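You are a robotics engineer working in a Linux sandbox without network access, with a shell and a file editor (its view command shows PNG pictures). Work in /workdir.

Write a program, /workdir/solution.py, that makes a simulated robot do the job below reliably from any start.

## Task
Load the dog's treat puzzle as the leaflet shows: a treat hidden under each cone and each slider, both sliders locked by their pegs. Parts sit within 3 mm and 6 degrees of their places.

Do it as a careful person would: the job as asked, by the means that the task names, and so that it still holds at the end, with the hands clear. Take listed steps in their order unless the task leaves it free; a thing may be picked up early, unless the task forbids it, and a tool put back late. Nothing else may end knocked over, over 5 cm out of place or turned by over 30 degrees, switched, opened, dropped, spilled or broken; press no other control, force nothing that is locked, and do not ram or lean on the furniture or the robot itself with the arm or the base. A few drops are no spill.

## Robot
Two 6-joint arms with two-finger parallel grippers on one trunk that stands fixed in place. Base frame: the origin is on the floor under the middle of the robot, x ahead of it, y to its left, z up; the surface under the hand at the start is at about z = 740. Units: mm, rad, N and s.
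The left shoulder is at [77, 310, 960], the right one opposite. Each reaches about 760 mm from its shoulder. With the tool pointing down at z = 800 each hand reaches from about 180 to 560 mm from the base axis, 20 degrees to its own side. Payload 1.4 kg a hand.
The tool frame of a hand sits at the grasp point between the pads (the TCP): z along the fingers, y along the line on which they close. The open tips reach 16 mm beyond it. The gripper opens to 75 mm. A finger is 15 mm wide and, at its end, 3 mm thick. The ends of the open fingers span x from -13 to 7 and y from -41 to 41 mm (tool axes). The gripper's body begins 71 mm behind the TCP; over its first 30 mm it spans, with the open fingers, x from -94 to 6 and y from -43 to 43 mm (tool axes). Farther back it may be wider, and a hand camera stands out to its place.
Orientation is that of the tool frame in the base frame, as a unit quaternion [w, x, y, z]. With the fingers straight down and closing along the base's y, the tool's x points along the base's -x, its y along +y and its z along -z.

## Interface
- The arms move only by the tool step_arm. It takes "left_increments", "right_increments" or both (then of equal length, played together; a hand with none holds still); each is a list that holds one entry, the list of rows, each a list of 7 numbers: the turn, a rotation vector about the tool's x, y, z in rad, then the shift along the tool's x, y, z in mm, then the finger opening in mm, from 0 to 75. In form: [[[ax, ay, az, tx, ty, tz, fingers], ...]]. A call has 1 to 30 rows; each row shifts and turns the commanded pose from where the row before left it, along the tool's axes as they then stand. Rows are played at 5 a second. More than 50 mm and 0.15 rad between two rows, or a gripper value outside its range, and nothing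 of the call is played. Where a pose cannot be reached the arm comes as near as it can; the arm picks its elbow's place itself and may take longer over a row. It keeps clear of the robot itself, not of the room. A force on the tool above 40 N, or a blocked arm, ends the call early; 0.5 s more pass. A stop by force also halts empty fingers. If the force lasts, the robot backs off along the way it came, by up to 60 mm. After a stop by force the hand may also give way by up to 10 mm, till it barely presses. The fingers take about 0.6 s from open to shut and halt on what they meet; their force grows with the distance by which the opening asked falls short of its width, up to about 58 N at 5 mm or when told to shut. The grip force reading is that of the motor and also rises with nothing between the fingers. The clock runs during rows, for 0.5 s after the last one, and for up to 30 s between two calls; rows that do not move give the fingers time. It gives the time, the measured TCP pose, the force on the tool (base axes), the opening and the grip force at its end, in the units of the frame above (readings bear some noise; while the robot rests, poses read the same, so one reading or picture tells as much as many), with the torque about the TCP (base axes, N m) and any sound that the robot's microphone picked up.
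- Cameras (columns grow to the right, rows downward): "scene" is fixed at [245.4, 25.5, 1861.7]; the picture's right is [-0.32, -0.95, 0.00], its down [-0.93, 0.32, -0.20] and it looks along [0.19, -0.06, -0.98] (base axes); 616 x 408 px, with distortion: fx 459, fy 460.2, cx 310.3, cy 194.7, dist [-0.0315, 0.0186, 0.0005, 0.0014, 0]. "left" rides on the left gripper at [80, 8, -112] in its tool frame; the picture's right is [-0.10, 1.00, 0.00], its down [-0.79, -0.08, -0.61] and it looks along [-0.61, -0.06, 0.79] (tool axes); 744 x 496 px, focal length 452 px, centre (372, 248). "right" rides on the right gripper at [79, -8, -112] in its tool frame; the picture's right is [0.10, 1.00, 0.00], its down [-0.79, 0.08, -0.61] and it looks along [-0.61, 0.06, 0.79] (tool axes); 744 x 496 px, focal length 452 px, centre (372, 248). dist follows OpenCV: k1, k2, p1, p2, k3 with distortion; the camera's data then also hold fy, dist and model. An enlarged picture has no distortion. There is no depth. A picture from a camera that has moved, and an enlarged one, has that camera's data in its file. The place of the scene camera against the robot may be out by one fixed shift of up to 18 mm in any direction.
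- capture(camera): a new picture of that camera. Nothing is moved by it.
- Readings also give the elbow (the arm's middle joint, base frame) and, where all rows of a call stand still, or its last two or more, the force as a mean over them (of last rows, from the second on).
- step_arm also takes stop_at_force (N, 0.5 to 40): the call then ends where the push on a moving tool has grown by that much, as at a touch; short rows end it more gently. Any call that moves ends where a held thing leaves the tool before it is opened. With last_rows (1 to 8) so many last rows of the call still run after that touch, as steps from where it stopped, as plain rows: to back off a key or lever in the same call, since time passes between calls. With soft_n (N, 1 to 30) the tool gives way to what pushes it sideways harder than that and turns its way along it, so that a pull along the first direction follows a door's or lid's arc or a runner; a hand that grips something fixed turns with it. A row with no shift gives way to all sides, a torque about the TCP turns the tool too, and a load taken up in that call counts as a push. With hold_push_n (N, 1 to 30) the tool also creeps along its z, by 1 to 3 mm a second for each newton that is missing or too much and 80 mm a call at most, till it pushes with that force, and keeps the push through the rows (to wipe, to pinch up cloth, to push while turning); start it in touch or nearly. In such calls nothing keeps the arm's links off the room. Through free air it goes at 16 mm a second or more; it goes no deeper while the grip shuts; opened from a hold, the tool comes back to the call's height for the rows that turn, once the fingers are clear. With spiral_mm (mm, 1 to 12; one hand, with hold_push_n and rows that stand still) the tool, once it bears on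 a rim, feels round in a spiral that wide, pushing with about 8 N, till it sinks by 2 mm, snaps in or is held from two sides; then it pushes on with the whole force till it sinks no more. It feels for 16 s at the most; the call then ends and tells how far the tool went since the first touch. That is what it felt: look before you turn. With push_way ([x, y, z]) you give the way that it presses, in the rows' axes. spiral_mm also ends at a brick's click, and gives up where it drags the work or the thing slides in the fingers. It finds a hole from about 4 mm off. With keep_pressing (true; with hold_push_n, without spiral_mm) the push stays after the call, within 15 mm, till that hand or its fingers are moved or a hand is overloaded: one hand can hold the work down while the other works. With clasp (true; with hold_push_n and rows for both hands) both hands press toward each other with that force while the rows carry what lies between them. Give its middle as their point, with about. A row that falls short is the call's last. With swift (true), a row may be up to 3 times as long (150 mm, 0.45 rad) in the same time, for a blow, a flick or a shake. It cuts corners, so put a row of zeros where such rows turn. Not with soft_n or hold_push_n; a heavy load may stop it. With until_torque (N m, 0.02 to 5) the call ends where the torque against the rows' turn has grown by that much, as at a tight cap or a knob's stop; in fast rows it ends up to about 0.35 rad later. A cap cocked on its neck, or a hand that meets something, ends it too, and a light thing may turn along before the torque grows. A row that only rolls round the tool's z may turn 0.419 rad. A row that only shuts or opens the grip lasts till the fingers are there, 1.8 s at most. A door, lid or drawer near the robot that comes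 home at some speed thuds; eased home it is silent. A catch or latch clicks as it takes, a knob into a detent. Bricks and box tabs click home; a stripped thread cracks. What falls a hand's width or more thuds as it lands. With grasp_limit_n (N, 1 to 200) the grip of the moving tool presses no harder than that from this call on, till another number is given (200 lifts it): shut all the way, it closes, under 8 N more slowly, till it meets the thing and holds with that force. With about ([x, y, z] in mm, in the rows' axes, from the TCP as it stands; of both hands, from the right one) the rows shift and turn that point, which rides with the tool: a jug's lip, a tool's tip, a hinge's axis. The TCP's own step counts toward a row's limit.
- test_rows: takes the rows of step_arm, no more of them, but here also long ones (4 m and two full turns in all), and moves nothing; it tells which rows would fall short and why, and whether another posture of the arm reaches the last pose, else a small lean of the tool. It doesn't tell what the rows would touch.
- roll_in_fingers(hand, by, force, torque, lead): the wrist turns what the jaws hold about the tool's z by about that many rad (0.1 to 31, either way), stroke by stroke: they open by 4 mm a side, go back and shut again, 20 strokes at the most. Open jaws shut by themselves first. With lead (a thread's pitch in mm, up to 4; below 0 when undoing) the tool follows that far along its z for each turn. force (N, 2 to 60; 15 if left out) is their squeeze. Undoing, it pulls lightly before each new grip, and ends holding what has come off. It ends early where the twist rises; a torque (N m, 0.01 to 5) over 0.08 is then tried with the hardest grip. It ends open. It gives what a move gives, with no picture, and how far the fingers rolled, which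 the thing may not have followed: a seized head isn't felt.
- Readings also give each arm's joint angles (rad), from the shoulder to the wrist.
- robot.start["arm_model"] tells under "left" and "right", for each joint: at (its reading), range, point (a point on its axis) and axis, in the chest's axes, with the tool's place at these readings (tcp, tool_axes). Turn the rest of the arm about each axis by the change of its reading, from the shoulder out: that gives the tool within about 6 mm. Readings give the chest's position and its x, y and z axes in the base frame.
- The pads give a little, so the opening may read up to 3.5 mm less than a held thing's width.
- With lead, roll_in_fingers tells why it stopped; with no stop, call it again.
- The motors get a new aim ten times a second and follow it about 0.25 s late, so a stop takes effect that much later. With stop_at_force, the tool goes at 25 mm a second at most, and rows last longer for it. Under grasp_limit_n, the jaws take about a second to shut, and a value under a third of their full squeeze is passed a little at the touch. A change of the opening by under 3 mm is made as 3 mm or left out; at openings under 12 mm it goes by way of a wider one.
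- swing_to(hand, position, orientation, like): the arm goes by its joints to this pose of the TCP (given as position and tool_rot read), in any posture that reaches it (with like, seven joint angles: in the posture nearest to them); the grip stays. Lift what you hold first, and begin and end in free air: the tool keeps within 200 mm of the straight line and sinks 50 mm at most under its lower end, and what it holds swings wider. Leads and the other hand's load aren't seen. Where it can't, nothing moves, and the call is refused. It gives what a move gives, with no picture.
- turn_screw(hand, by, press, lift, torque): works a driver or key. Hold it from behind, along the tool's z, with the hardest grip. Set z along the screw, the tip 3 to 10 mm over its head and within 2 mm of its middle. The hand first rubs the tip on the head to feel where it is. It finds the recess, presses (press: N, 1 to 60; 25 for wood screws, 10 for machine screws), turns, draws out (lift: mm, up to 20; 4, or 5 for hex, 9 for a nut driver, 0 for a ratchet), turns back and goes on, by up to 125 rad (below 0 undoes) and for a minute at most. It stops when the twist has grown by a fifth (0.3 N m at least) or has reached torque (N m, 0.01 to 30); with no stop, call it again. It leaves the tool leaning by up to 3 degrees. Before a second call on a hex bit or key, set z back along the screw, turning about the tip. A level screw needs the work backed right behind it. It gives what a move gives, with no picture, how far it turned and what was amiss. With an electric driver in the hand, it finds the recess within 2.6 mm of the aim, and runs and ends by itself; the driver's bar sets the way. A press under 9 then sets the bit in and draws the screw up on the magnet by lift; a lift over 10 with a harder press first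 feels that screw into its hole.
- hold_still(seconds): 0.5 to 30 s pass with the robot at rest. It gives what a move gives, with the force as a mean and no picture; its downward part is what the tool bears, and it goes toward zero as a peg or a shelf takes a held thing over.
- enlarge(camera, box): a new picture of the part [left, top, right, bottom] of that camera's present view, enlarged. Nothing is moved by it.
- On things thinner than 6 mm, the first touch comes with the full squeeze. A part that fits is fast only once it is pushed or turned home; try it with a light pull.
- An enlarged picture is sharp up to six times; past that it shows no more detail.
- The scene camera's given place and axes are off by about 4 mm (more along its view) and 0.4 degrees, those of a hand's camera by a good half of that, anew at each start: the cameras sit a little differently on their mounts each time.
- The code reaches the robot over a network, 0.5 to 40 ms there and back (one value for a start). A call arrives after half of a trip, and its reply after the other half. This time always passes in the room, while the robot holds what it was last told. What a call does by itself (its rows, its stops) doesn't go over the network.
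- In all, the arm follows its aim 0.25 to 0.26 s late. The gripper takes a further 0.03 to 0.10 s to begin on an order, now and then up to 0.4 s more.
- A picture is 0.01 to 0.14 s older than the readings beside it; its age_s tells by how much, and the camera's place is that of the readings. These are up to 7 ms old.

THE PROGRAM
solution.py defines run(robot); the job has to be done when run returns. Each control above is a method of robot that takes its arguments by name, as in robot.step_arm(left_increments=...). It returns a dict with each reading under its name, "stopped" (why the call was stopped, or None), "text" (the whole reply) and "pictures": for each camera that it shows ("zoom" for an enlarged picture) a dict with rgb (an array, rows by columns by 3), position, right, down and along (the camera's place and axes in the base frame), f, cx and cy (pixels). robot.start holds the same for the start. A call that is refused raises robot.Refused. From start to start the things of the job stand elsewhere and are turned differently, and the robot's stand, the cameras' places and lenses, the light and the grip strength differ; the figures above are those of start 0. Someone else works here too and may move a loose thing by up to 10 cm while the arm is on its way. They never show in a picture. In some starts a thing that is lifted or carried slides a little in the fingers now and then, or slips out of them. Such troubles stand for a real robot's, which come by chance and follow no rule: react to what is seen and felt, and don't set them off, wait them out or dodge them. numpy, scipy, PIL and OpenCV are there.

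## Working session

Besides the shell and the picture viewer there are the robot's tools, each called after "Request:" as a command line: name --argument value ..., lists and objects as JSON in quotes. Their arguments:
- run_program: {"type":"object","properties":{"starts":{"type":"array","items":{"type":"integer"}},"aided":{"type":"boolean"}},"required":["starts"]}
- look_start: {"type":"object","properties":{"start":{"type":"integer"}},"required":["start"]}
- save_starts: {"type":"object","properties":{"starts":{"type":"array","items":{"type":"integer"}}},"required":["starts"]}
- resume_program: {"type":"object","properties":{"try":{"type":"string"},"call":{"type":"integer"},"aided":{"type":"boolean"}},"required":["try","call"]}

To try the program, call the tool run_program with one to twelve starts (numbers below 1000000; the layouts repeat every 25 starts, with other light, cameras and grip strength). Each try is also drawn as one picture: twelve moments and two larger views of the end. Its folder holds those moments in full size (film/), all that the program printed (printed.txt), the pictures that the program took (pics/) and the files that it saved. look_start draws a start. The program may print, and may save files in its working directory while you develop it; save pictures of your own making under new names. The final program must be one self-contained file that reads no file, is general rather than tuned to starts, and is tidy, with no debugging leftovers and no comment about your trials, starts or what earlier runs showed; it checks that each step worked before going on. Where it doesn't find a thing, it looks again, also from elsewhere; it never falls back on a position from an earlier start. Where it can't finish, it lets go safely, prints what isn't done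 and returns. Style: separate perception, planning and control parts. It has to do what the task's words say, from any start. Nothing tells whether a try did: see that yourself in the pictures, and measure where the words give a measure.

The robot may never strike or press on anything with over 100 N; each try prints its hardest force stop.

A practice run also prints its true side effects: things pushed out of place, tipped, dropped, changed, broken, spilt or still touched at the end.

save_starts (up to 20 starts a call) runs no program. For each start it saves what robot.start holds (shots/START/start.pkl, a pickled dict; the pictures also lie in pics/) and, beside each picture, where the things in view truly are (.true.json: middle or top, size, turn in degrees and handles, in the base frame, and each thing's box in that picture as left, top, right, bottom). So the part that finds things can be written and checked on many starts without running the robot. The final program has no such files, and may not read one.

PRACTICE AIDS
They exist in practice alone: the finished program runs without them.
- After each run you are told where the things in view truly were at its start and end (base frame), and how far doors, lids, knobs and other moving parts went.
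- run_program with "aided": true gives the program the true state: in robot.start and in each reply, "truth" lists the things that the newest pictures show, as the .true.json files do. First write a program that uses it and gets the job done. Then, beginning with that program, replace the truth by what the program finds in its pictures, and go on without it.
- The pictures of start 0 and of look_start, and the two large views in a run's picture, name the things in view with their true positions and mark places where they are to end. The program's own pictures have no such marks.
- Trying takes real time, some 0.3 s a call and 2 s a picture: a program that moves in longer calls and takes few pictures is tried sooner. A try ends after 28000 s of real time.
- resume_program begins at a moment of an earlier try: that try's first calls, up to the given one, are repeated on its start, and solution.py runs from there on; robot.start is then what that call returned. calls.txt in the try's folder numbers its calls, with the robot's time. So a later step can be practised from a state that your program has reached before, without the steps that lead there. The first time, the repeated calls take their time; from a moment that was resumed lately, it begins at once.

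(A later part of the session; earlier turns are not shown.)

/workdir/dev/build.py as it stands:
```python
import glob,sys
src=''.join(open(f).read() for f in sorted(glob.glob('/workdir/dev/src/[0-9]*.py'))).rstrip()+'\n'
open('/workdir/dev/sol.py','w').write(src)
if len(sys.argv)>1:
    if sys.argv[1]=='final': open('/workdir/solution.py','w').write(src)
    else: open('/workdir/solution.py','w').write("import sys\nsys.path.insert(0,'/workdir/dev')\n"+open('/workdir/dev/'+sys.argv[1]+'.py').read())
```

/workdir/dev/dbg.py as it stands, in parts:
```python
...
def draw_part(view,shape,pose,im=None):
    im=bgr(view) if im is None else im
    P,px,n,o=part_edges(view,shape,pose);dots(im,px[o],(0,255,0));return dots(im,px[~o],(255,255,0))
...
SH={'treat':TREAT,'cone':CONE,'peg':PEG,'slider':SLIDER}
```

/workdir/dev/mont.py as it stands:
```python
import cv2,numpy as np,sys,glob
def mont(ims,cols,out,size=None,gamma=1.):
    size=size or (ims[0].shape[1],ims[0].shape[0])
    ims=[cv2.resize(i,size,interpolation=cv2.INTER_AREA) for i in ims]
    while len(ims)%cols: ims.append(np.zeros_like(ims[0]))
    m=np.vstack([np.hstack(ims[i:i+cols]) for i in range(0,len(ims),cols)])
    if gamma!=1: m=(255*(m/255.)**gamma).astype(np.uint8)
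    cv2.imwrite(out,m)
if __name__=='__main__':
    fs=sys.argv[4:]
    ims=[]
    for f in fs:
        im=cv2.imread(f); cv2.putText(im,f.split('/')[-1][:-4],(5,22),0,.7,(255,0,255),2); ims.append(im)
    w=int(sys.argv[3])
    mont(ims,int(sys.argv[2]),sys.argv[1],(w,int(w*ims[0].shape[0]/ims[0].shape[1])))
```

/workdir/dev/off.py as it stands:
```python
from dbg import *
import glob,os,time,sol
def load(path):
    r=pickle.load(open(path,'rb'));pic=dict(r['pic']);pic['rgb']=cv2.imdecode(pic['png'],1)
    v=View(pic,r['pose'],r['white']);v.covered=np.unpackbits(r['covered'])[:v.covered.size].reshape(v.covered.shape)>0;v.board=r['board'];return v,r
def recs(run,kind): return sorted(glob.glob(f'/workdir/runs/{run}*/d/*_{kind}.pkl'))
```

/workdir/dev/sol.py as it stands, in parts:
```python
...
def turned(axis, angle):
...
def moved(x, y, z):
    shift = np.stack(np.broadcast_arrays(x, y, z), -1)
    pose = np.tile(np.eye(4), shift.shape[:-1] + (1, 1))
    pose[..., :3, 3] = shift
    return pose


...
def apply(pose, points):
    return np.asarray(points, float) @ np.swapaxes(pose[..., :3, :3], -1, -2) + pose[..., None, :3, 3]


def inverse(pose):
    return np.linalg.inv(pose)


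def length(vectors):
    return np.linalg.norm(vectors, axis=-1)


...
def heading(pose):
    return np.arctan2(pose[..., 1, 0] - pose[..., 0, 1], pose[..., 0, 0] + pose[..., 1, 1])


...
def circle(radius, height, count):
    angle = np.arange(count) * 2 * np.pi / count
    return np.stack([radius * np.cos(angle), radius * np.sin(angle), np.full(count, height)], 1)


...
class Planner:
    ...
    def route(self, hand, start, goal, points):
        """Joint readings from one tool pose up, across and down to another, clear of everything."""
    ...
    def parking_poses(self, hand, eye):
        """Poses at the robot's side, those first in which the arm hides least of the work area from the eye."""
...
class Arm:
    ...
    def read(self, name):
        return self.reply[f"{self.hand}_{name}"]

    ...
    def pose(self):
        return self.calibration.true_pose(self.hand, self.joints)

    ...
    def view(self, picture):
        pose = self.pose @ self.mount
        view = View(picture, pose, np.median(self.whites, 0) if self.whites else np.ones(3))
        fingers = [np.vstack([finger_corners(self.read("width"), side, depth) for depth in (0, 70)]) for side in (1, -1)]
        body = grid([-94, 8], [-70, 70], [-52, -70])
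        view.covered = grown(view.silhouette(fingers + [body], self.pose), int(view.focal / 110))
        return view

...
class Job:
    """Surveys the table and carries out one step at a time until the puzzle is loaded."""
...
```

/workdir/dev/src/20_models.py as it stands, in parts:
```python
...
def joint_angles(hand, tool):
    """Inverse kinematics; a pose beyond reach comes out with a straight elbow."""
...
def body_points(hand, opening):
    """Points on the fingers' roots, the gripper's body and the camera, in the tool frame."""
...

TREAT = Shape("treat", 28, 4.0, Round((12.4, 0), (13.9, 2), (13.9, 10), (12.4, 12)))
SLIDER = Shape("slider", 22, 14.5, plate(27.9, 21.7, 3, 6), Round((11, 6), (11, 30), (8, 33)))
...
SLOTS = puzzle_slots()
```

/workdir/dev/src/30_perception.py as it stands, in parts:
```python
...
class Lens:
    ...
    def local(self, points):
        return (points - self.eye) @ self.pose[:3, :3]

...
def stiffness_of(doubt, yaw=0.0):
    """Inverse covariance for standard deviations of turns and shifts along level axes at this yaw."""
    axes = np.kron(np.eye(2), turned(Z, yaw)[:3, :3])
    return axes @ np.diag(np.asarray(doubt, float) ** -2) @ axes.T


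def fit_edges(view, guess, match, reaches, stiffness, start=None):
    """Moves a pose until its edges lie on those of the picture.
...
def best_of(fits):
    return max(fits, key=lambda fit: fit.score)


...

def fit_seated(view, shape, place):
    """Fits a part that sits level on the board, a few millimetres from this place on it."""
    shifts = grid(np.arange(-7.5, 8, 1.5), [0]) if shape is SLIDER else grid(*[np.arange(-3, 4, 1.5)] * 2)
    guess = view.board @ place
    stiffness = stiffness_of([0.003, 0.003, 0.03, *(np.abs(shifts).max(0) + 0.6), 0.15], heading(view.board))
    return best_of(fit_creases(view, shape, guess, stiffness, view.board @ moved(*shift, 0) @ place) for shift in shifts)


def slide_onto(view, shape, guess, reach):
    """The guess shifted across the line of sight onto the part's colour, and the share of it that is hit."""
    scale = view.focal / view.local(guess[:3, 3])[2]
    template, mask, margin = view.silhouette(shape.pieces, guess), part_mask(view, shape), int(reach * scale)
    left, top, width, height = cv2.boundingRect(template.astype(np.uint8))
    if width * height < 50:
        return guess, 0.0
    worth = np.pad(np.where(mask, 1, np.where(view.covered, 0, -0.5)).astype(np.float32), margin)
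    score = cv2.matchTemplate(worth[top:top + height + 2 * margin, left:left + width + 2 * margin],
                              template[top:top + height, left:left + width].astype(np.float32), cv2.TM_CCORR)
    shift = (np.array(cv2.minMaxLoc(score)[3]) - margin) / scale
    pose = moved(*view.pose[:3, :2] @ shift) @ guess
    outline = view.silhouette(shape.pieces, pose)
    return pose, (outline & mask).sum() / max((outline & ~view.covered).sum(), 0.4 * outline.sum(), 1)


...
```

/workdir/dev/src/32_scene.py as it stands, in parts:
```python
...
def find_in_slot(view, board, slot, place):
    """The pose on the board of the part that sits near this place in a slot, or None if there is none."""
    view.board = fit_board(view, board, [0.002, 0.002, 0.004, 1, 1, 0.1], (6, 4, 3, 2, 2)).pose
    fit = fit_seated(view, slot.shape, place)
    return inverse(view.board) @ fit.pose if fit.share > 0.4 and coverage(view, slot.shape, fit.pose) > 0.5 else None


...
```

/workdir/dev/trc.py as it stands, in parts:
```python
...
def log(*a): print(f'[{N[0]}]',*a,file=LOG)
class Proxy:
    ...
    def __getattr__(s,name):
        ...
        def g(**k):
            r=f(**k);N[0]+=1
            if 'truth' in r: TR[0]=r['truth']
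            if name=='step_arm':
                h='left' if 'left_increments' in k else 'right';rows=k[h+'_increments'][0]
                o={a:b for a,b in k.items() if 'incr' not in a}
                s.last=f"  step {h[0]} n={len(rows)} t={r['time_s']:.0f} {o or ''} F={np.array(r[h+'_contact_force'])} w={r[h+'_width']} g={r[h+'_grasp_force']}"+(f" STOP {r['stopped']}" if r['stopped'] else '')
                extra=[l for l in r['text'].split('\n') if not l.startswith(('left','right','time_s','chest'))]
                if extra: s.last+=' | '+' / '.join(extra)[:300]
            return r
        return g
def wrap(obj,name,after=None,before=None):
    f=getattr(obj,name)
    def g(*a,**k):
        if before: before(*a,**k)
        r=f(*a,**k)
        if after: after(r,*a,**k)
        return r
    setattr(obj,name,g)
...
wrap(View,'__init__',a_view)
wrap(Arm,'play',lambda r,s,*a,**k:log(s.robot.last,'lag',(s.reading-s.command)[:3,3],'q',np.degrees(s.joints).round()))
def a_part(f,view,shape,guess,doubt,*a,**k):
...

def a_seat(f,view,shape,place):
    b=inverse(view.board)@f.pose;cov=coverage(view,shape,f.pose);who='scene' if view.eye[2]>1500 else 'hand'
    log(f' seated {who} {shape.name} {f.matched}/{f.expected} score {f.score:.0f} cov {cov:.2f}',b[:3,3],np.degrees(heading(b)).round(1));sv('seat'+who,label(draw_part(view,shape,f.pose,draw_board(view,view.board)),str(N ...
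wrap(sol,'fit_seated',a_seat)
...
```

```bash
cd /workdir/runs; grep -E "SURVEY|TRANSFER|SETBACK|STROK|SLIDING|seated" 026_start0/log.txt | sed -E 's/\[\(.*\)\] placed/placed/' | cut -c1-200 | grep -v "seated scene" ; tail -30 026_start2/log.txt | cut -c1-200; head -5 026_start1/calls.txt
```

```text
[6] SURVEY board [507.78 -87.17] -172.7 placed 
[20] SURVEY board [507.8  -87.12] -172.7 placed 
[34] SURVEY board [507.8  -87.13] -172.7 placed 
[34] TRANSFER ('right', 'treat', array([315.25, 114.94, 740.  ]), 'tilt', 10, 'treat under slider 2', np.float64(0.72))
[63] SURVEY board [507.71 -87.27] -172.7 placed t[-0.7  2. ]
[63] TRANSFER ('left', 'treat', array([503.05, 239.82, 740.  ]), 'tilt', 15, 'treat under cone 3', np.float64(0.73))
[92] SURVEY board [507.7  -87.27] -172.7 placed t[-0.7  2. ] t[-0.4  2.7]
[92] STROKING treat under cone 3 right 17 170.0
[102]  seated hand treat 56/68 score 55 cov 0.97 [ 94.84 -47.37   8.3 ] -150.0
[109]  seated hand treat 54/85 score 43 cov 0.96 [ 91.9  -48.95   8.28] -150.0
[116]  seated hand treat 42/69 score 39 cov 0.95 [ 95.08 -48.88   8.26] -150.0
[124] SURVEY board [507.7  -87.26] -172.7 placed t[-0.7  2. ] t[0.1 1.3]
[124] TRANSFER ('right', 'treat', array([ 370.87, -385.31,  740.  ]), 'tilt', 15, 'treat under cone 2', np.float64(0.74))
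[161] SURVEY board [507.54 -87.31] -172.7 placed t[-0.7  2. ] t[-0.1  1.2] t[-1.   2.9]
[161] STROKING treat under cone 2 right 17 -160.0
[171]  seated hand treat 59/65 score 54 cov 0.98 [ -1.05 -47.08   8.32] 150.0
[178]  seated hand treat 59/85 score 41 cov 0.98 [ -2.66 -50.08   8.29] 150.0
[185]  seated hand treat 55/74 score 34 cov 0.98 [ -4.13 -48.56   8.31] 150.0
[192]  seated hand treat 49/77 score 35 cov 0.99 [ -2.6  -48.51   8.32] 150.0
[199]  seated hand treat 46/81 score 35 cov 0.97 [ -2.57 -49.95   8.31] 150.0
[206]  seated hand treat 60/85 score 37 cov 0.94 [ -4.02 -51.46   8.29] 150.0
[213]  seated hand treat 51/80 score 37 cov 0.91 [ -2.68 -52.89   8.25] 150.0
[220]  seated hand treat 52/81 score 38 cov 0.82 [ -5.61 -51.43   8.25] 150.0
[230] SURVEY board [507.54 -87.3 ] -172.7 placed t[-0.7  2. ] t[-0.   1.2] t[-1.4  1.7]
[230] TRANSFER ('right', 'treat', array([399.49,  93.53, 740.  ]), 'tilt', 25, 'treat under slider 1', np.float64(0.94))
[266] SURVEY board [507.55 -87.32] -172.7 placed t[-0.7  2. ] t[-0.   1.2] t[2.9 1.7] t[0.9 0.1]
[266] STROKING treat under cone 2 right 17 -160.0
[276]  seated hand treat 38/65 score 27 cov 0.99 [ -0.34 -51.31   8.23] 150.0
[287] SURVEY board [507.54 -87.32] -172.7 placed t[-0.7  2. ] t[-0.   1.2] t[3.  1.5] t[0.9 0.1]
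[287] STROKING treat under cone 2 right 17 -160.0
[297]  seated hand treat 40/51 score 40 cov 1.00 [  2.87 -48.6    8.22] 150.0
[304]  seated hand treat 52/83 score 43 cov 0.97 [  1.4  -50.15   8.23] 150.0
[311]  seated hand treat 55/89 score 41 cov 0.98 [ -1.78 -50.25   8.21] 150.0
[318]  seated hand treat 57/89 score 36 cov 0.94 [ -4.65 -51.65   8.21] 150.0
[325]  seated hand treat 58/89 score 36 cov 0.97 [ -1.68 -51.69   8.2 ] 150.0
[332]  seated hand treat 47/58 score 41 cov 0.97 [  1.4  -48.92   8.21] 150.0
[339]  seated hand treat 47/79 score 38 cov 1.00 [ -1.55 -48.85   8.19] 150.0
[346]  seated hand treat 52/66 score 49 cov 0.98 [  1.   -49.16   8.2 ] 150.0
[357] SURVEY board [507.56 -87.32] -172.7 placed t[-0.7  2. ] t[-0.   1.2] t[0.9 0.8] t[0.9 0.1]
[357] TRANSFER ('right', 'treat', array([ 437.03, -356.31,  740.  ]), 'tilt', 35, 'treat under cone 1', np.float64(1.15))
[390] SURVEY board [507.57 -87.32] -172.7 placed t[-0.7  2. ] t[-0.   1.2] t[0.9 0.8] t[0.9 0.1] t[ 0.9 -0.5]
[390] TRANSFER ('right', 'slider', array([ 694.31, -271.12,  740.  ]), 'tilt', 45, 'slider 1', np.float64(0.43))
[429]  seated hand slider 142/161 score 139 cov 0.59 [-135.2    50.     21.99] 1.0
[434]  seated hand slider 115/134 score 114 cov 0.54 [-115.67   49.55   21.96] -0.2
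[438]  seated hand slider 106/121 score 103 cov 0.43 [-96.    50.01  22.05] -0.9
[442]  seated hand slider 109/116 score 102 cov 0.49 [-77.86  49.64  22.08] -1.2
[446]  seated hand slider 82/89 score 79 cov 0.48 [-59.91  49.77  22.14] -0.0
[450]  seated hand slider 70/94 score 64 cov 0.28 [-54.73  50.23  22.14] 0.0
[454]  seated hand slider 48/75 score 41 cov 0.20 [-56.08  49.84  22.06] 0.0
[458]  seated hand slider 38/61 score 30 cov 0.09 [-53.37  50.08  21.97] -0.0
[471] SURVEY board [507.58 -87.31] -172.7 placed t[-0.6  2. ] t[-0.   1.2] t[0.9 0.8] t[0.9 0.1] t[ 0.9 -0.5] s[-0.9 -0.7]
[471] TRANSFER ('left', 'slider', array([629.24,  81.53, 740.  ]), 'tilt', 45, 'slider 2', np.float64(0.61))
[507]  seated hand slider 154/192 score 155 cov 0.94 [133.95  50.37  22.04] -179.9
[512]  seated hand slider 75/135 score 72 cov 0.90 [110.41  50.16  22.06] -179.4
[516]  seated hand slider 93/115 score 93 cov 0.89 [86.75 49.91 22.15] 179.9
[520]  seated hand slider 80/100 score 81 cov 0.86 [61.84 50.32 22.15] -178.6
[524]  seated hand slider 44/88 score 35 cov 0.84 [42.89 50.14 22.08] 179.9
[537] SURVEY board [507.59 -87.32] -172.7 placed t[-0.6  2. ] t[-0.   1.2] t[1.  0.7] t[0.9 0.1] t[ 0.9 -0.6] s[-0.9 -0.7] s[-0.3  0.8]
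[537] TRANSFER ('right', 'peg', array([ 569.25, -257.24,  740.  ]), 'tilt', 30, 'peg behind slider 1', np.float64(0.38))
[584] SURVEY board [507.6  -87.31] -172.7 placed t[-0.6  2. ] t[-0.   1.2] t[1.  0.7] t[0.9 0.1] t[ 0.9 -0.5] s[-0.8 -0.7] s[-0.4  0.7] p[ 0.5 -0.3]
[584] TRANSFER ('left', 'peg', array([594.91, 205.47, 740.  ]), 'tilt', 40, 'peg behind slider 2', np.float64(0.54))
[625] SURVEY board [507.6 -87.3] -172.7 placed t[-0.6  2. ] t[-0.   1.2] t[1.  0.7] t[0.9 0.1] t[ 0.9 -0.5] s[-0.8 -0.7] s[-0.4  0.7] p[ 0.5 -0.3] p[-0.5  0.2]
[625] TRANSFER ('left', 'cone', array([522.41, 178.96, 740.  ]), 'tilt', 15, 'cone 3', np.float64(0.01))
[694] SURVEY board [507.6  -87.28] -172.7 placed t[-0.6  2. ] t[-0.   1.2] t[0.8 0.8] t[0.9 0.1] t[ 0.9 -0.5] s[-0.8 -0.7] s[-0.4  0.7] p[ 0.5 -0.3] p[-0.5  0.2] c[0.5 0.2]
[694] TRANSFER ('right', 'cone', array([ 530.94, -458.54,  740.  ]), 'tilt', 20, 'cone 2', np.float64(0.01))
[732] SURVEY board [507.62 -87.25] -172.7 placed t[-0.6  2. ] t[-0.   1.2] t[0.8 0.8] t[0.9 0.1] t[ 1.  -0.5] s[-0.8 -0.7] s[-0.5  0.8] p[ 0.5 -0.4] p[-0.4  0.3] c[0.6 0.2] c[-0.  -0.4]
[732] TRANSFER ('right', 'cone', array([494.08,  99.74, 740.  ]), 'tilt', 35, 'cone 1', np.float64(0.19))
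[807] SURVEY board [507.58 -87.25] -172.7 [] placed t[-0.6  2. ] t[-0.   1.2] t[0.8 0.8] t[0.9 0.1] t[ 1.  -0.5] s[-0.8 -0.7] s[-0.5  0.8] p[ 0.5 -0.3] p[-0.4  0.3] c[0.6 0.2] c[ 0.  -0.3] c[-0.2 -0.9
[45]  fit treat 43/75 [-0.11  0.84 -0.04 -0.32 -0.36  0.38] at [ 490.63 -341.03  763.27]
[45]   held [ 1.43 -0.15 19.35] ax [-0.19 -0.   -0.98] 
[45] PLACE
[46]   step r n=18 t=82  F=[-0.2 -0.2  0.4] w=26.8 g=2.9 lag [-1.62 -0.37 -1.35] q [ 25.  45.  74.  54. -11. -53.]
[47]  fit board 268/280 [ 0.84 -0.15  0.23 -0.05 -0.82  0.85]
[48]  fit treat 40/75 [-0.08  0.1  -0.   -0.02 -0.04  0.03] at [467.63 -97.97 823.65]
[48]   held [ 1.46 -0.14 19.31] ax [-0.19 -0.   -0.98] on board [47.35 47.6  81.69] axis [-0.02  0.41] yaw 49.8
[48] ALIGN
[49]   step r n=12 t=85  F=[ 0.1 -0.6  0. ] w=26.8 g=3.1 lag [-0.4  -0.7  -0.28] q [ 25.  48.  78.  46. -11. -53.]
[50]  fit board 205/210 [ 0.    0.04  0.01 -0.63  0.7  -0.12]
[51]  fit treat 45/75 [-0.14  0.06 -0.   -0.05 -0.18  0.15] at [468.12 -96.27 781.86]
[51]   held [ 1.62 -0.13 19.12] ax [-0.19 -0.   -0.98] on board [48.26 48.35 40.04] axis [-0.12  0.3 ] yaw 49.8
[51] ALIGN
[52]   step r n=7 t=87  F=[-0.6  0.  -1.1] w=26.8 g=2.9 lag [0.43 0.13 1.13] q [ 26.  50.  79.  43. -11. -53.]
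[53]  fit board 172/178 [-0.09 -0.1   0.07 -0.1   0.11  0.58]
[54]  fit treat 34/60 [ 0.4  -0.07  0.    0.05  0.31 -0.19] at [468.44 -94.1  763.76]
[54]   held [ 1.35 -0.13 19.37] ax [-0.18 -0.01 -0.98] on board [48.68 50.21 21.35] axis [ 0.05 -0.35] yaw 50.1
[54] RELEASE
[55]   step r n=3 t=89  F=[-0.9 -1.6  0.9] w=32.7 g=0.1 lag [0.32 0.66 1.26] q [ 26.  50.  78.  44. -12. -53.]
[56]   step r n=8 t=91  F=[ 0.3 -0.3 -0.1] w=32.7 g=0.0 lag [ 1.37  1.08 -2.94] q [ 26.  48.  76.  48. -12. -53.]
[58]   step r n=5 t=99  F=[-0.3  1.3 -0.9] w=32.7 g=0.1 lag [ 1.97 -1.53 -2.29] q [-91.   8.  92.  79.  -3.  -2.]
[63]  fit board 244/425 [-0.04  0.17  0.    0.11  0.4   0.  ]
[63]  seated scene treat 43/43 score 41 cov 0.80 [48.17 51.8   8.31] 50.0
[63] SURVEY board [ 419.79 -146.17] -1.6 [('t', 281, -300), ('t', 379, 108), ('t', 460, 223), ('s', 640, -361), ('s', 713, 50), ('p', 546, -307), ('p', 723, 187), ('c', 454, -486), ('c', 480, 28), ('c
[63]   TRUTH board [425.0, -155.0, 756.0] -1.0 treat [49.1 51.9 14. ] t0
[63] TRANSFER ('right', 'treat', array([378.58, 108.23, 740.  ]), 'tilt', 15, 'treat under cone 2', np.float64(0.74))
[63] PICK
[65]   step r n=16 t=110  F=[-1.4  0.  -0.4] w=47.7 g=0.1 lag [ -85.69 -440.12   84.09] q [-17.  -3. 128.  47.  -7.   2.]
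[66]  slide [0. 0. 0.] 0.0
[66] SETBACK the treat is not where it should behead: cannot open '026_start1/calls.txt' for reading: No such file or directory
```

```bash
cd /workdir/runs; tail -4 026_start2/calls.txt | cut -c1-600; cd 026_start0; grep "seated scene" log.txt | grep -E "^\[(1[56]|22|23|26|28|35)" | cut -c1-120; ls d | grep -E "^0(16[01]|22[89]|230|26[45]|28[56]|35[56])_seat" ; python3 /workdir/dev/mont.py /tmp/m.png 4 450 d/0161_seatscene.jpg d/0230_seatscene.jpg d/0265_seatscene.jpg d/0356_seatscene.jpg d/0{171,178,185,220,297,304,318,346}_seathand.jpg  d/0{446,450,458,524}_seathand.jpg
```

```text
63 101.2 s enlarge
64 105.9 s step_arm
65 109.6 s step_arm
66 109.7 s capture
[159]  seated scene treat 120/128 score 117 cov 1.00 [47.28 52.04  8.31] -110.0
[160]  seated scene treat 126/128 score 124 cov 1.00 [ 94.95 -48.8    8.27] -150.0
[161]  seated scene treat 110/128 score 111 cov 1.00 [ -1.04 -47.15   8.31] 150.0
[228]  seated scene treat 121/128 score 117 cov 1.00 [47.3  52.03  8.32] -110.0
[229]  seated scene treat 126/128 score 124 cov 1.00 [ 94.95 -48.8    8.27] -150.0
[230]  seated scene treat 61/128 score 57 cov 0.94 [ -1.38 -48.3    8.25] 150.0
[263]  seated scene treat 120/128 score 117 cov 1.00 [47.3  52.    8.32] -110.0
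[264]  seated scene treat 126/128 score 124 cov 1.00 [ 94.95 -48.8    8.27] -150.0
[265]  seated scene treat 93/116 score 94 cov 1.00 [  2.85 -48.28   8.25] 150.0
[266]  seated scene treat 116/120 score 113 cov 1.00 [-47.07  50.14   8.3 ] -110.0
[284]  seated scene treat 121/128 score 118 cov 1.00 [47.31 52.    8.32] -110.0
[285]  seated scene treat 126/128 score 124 cov 1.00 [ 94.95 -48.79   8.28] -150.0
[286]  seated scene treat 100/105 score 98 cov 1.00 [  3.03 -48.53   8.23] 150.0
[287]  seated scene treat 117/120 score 113 cov 1.00 [-47.06  50.15   8.31] -110.0
[354]  seated scene treat 118/128 score 117 cov 1.00 [47.3  52.    8.32] -110.0
[355]  seated scene treat 127/128 score 124 cov 1.00 [ 94.96 -48.81   8.28] -150.0
[356]  seated scene treat 125/128 score 120 cov 1.00 [  0.9  -49.24   8.2 ] 150.0
[357]  seated scene treat 118/120 score 113 cov 1.00 [-47.07  50.14   8.31] -110.0
0160_seatscene.jpg
0160_seatscene.pkl
0161_seatscene.jpg
0161_seatscene.pkl
0228_seatscene.jpg
0228_seatscene.pkl
0229_seatscene.jpg
0229_seatscene.pkl
0230_seatscene.jpg
0230_seatscene.pkl
0264_seatscene.jpg
0264_seatscene.pkl
0265_seatscene.jpg
0265_seatscene.pkl
0285_seatscene.jpg
0285_seatscene.pkl
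0286_seatscene.jpg
0286_seatscene.pkl
0355_seatscene.jpg
0355_seatscene.pkl
0356_seatscene.jpg
0356_seatscene.pkl
```

View /tmp/m.png

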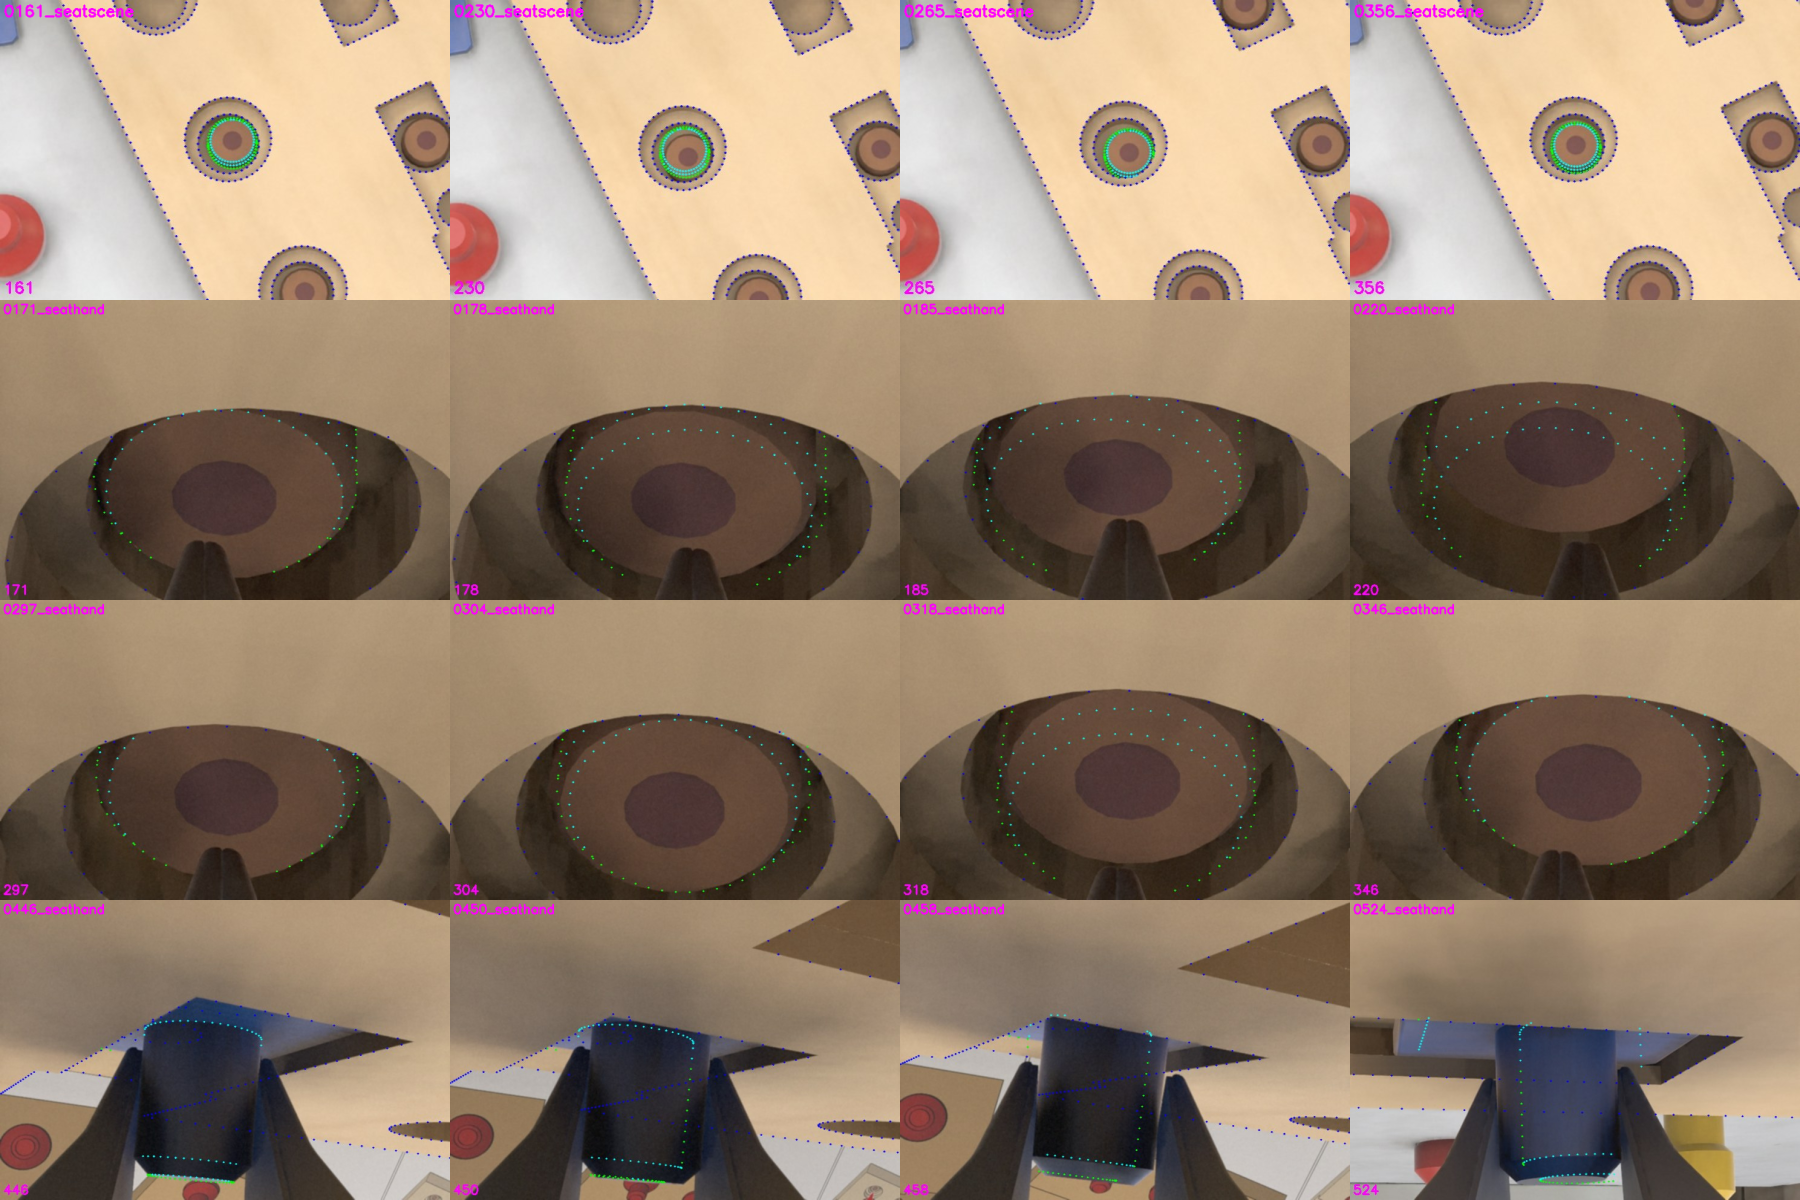

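```bash
cd /workdir/dev; cat > ed.py <<'E'
def edit(p,*pairs):
    p='/workdir/dev/'+p;s=open(p).read()
    for a,b in pairs:
        assert s.count(a)==1,(p,a,s.count(a))
        s=s.replace(a,b)
    open(p,'w').write(s)
def between(p,a,b,new):
    p='/workdir/dev/'+p;s=open(p).read();i=s.index(a);j=s.index(b,i) if b else len(s);open(p,'w').write(s[:i]+new+s[j:])
E
python3 - <<'E'
from ed import *
edit('src/20_models.py',('(13.9, 10), (12.4, 12)))','(13.9, 10), (12.4, 12), (5.9, 12)))'))
between('src/30_perception.py','def fit_seated','def slide_onto','''def fit_seated(view, slot, near):
    """Fits the part that sits level in a slot; a slider is sought in its channel about the pose `near`."""
    shape, home = slot.shape, slot.home[:3, 3]
    if shape is SLIDER:
        places = np.unique(np.maximum(abs(near[0, 3]) + np.arange(-9, 10, 1.5), abs(home[0])))
        places = moved(np.sign(home[0]) * places, *home[1:]) @ turned(Z, np.pi * (near[0, 0] < 0))
    else:
        places = moved(*np.vstack([circle(0, 0, 1), circle(1.6, 0, 6), circle(3.2, 0, 12)]).T) @ slot.home
    stiffness = stiffness_of([0.003, 0.003, 0.02, 3, 0.7 if shape is SLIDER else 3, 0.15], heading(view.board))
    scale = view.focal / view.local(apply(view.board, [home]))[0, 2]
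    reaches = [round(max(scale * mm, 3)) for mm in (1.5, 1, 0.6, 0.3, 0, 0)]
    return best_of(fit_edges(view, view.board @ place, partial(match_creases, shape=shape), reaches, stiffness)
                   for place in places)


''')
edit('src/32_scene.py',('fit_seated(view, slot.shape, place)','fit_seated(view, slot, place)'))
edit('trc.py',('def a_seat(f,view,shape,place):\n','def a_seat(f,view,slot,place):\n    shape=slot.shape\n'),('shape=shape.name,place=place','shape=shape.name,slot=slot.name,place=place'),
("""wrap(Arm,'play',lambda r,s,*a,**k:log(s.robot.last,""","""wrap(Arm,'play',lambda r,s,*a,**k:log(s.robot.last,"""),
("""                if extra: s.last+=' | '+' / '.join(extra)[:300]
""","""                if extra: log('  TEXT',' / '.join(extra)[:400])
                if getattr(s,'verbose',0): log(r['text'],[k for k in r])
"""))
E
python3 build.py; cat > t5.py <<'E'
from off import *
ims=[]
for kind,ns in (('seatscene',(161,230,265,356)),('seathand',(171,178,185,220,297,304,318,346,446,450,458,524))):
  F={int(os.path.basename(f)[:4]):f for f in recs('026_start0',kind)}
  for n in ns:
    v,r=load(F[n]);sh=SH[r['shape']];slot=min((s for s in SLOTS if s.shape is sh),key=lambda s:length((s.home-r['place'])[:2,3]));t=time.time()
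    f=fit_seated(v,slot,r['place']);c=inverse(v.board)@f.pose
    print(n,c[:3,3],np.degrees(heading(c)).round(1),f.matched,f.expected,round(f.score),round(time.time()-t,2));cv2.imwrite(f'/tmp/s{n:04d}.jpg',draw_part(v,sh,f.pose));ims.append(f'/tmp/s{n:04d}.jpg')
os.system('python3 mont.py /tmp/m.png 4 450 '+' '.join(ims))
class R: pass
for k in range(12):
    r=R();r.start=pickle.load(open(f'/workdir/shots/{k}/start.pkl','rb'));job=Job(r)
    for h,H in job.handlers.items():
        try: job.planner.route(h,H.arm.pose,job.planner.parking_poses(h,job.scene.pose[:3,3])[0],body_points(h,75));o='ok'
        except Setback as e: o='FAIL'
        print(k,h,o,H.arm.pose[:3,3],np.degrees(H.arm.joints).round(),np.degrees(joint_angles(h,job.planner.parking_poses(h,job.scene.pose[:3,3])[0])).round())
E
python3 t5.py
```

```text
161 [ -1.04 -47.19   8.3 ] -0.0 161 176 153 0.21
230 [  3.27 -48.34   8.3 ] -0.0 146 149 135 0.22
265 [  3.28 -48.37   8.3 ] -0.0 147 150 137 0.23
356 [  0.94 -49.27   8.3 ] -0.0 173 176 161 0.22
171 [ -1.05 -47.08   8.31] -0.0 83 109 62 0.25
178 [ -1.01 -48.43   8.3 ] 0.0 68 117 53 0.26
185 [ -0.15 -48.08   8.3 ] 0.0 59 99 50 0.23
220 [ -3.01 -48.23   8.31] 0.0 85 122 53 0.22
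297 [ -1.67 -50.1    8.3 ] 0.0 78 112 48 0.22
304 [  1.07 -49.32   8.29] 0.0 96 130 74 0.23
318 [  0.71 -49.42   8.31] 0.0 93 120 67 0.22
346 [  1.05 -49.07   8.32] -0.0 75 114 57 0.22
446 [-59.92  49.76  22.14] -0.0 82 89 80 0.17
450 [-50.82  49.67  22.21] -0.0 69 91 66 0.1
458 [-51.58  49.78  22.21] 0.0 36 65 35 0.11
524 [48.37 50.29 22.22] -179.5 52 91 43 0.09
0 left ok [ 263.8  454.1 1002.8] [32.  4. 95. 81. -0. 32.] [30.  5. 95. 80.  0. -0.]
0 right ok [ 255.6 -467.9  967.4] [-35.   4. 103.  72.   1. -35.] [-90.   5.  95.  80.   0.   0.]
1 left FAIL [ 248.4  111.4 1021.7] [-39.   7.  88.  85.   0. -39.] [90.  5. 95. 80. -0.  0.]
1 right ok [ 253.8 -472.3  994.5] [-36.   4.  97.  78.   0. -36.] [-60.   5.  95.  80.  -0.  -0.]
2 left ok [320.1  94.8 968.4] [-34.  21.  82.  76.   0. -34.] [30.  5. 95. 80.  0. -0.]
2 right ok [ 335.1 -208.9  968.3] [16. 13. 93. 74. -0. 16.] [-90.   5.  95.  80.   0.   0.]
3 left ok [307.2 130.6 968.1] [-30.  14.  91.  74.   0. -30.] [30.  5. 95. 80.  0. -0.]
3 right ok [ 259.1 -464.4  968.4] [-34.   5. 102.  73.   0. -34.] [-90.   5.  95.  80.   0.   0.]
4 left ok [282.4 429.1 966.2] [ 26.   5. 102.  72.  -0.  25.] [30.  5. 95. 80.  0. -0.]
4 right ok [ 233.8 -490.3  998.5] [-41.   4.  97.  79.   1. -41.] [-90.   5.  95.  80.   0.   0.]
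5 left ok [261.2 459.6 965.9] [ 33.   5. 103.  73.  -1.  33.] [30.  5. 95. 80.  0. -0.]
5 right ok [ 294.3 -157.8 1010. ] [27.  9. 88. 83. -0. 27.] [-90.   5.  95.  80.   0.   0.]
6 left ok [279.4 434.3 967.1] [ 27.   5. 102.  72.  -0.  27.] [30.  5. 95. 80.  0. -0.]
6 right ok [ 288.9 -167.9  995.3] [26.  7. 94. 79. -0. 26.] [-90.   5.  95.  80.   0.   0.]
7 left ok [321.1  93.3 968.1] [-34.  21.  82.  77.  -0. -34.] [30.  5. 95. 80.  0. -0.]
7 right ok [ 335.1 -209.4  968.3] [16. 13. 93. 74. -0. 16.] [-90.   5.  95.  80.   0.   0.]
8 left ok [339.8 201.8 967.2] [-17.  15.  91.  74.  -0. -17.] [30.  5. 95. 80.  0. -0.]
8 right ok [320.1 -92.7 967.5] [34. 22. 82. 77.  0. 34.] [-90.   5.  95.  80.   0.   0.]
9 left ok [263.7 460.5 966.8] [ 33.   5. 102.  72.  -0.  33.] [30.  5. 95. 80.  0. -0.]
9 right FAIL [ 297.1 -153.2 1020.7] [27. 10. 84. 85. -0. 27.] [-90.   5.  95.  80.   0.   0.]
10 left FAIL [ 261.   458.2 1023. ] [33.  5. 90. 85. -0. 33.] [30.  5. 95. 80.  0. -0.]
10 right ok [ 315.3 -109.7  968.4] [33. 18. 86. 76.  0. 32.] [-90.   5.  95.  80.   0.   0.]
11 left ok [ 280.3  431.7 1003.1] [26.  5. 94. 81. -0. 26.] [30.  5. 95. 80.  0. -0.]
11 right ok [ 318.5 -232.   968.4] [13.  9. 98. 74. -0. 13.] [-90.   5.  95.  80.   0.   0.]
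```

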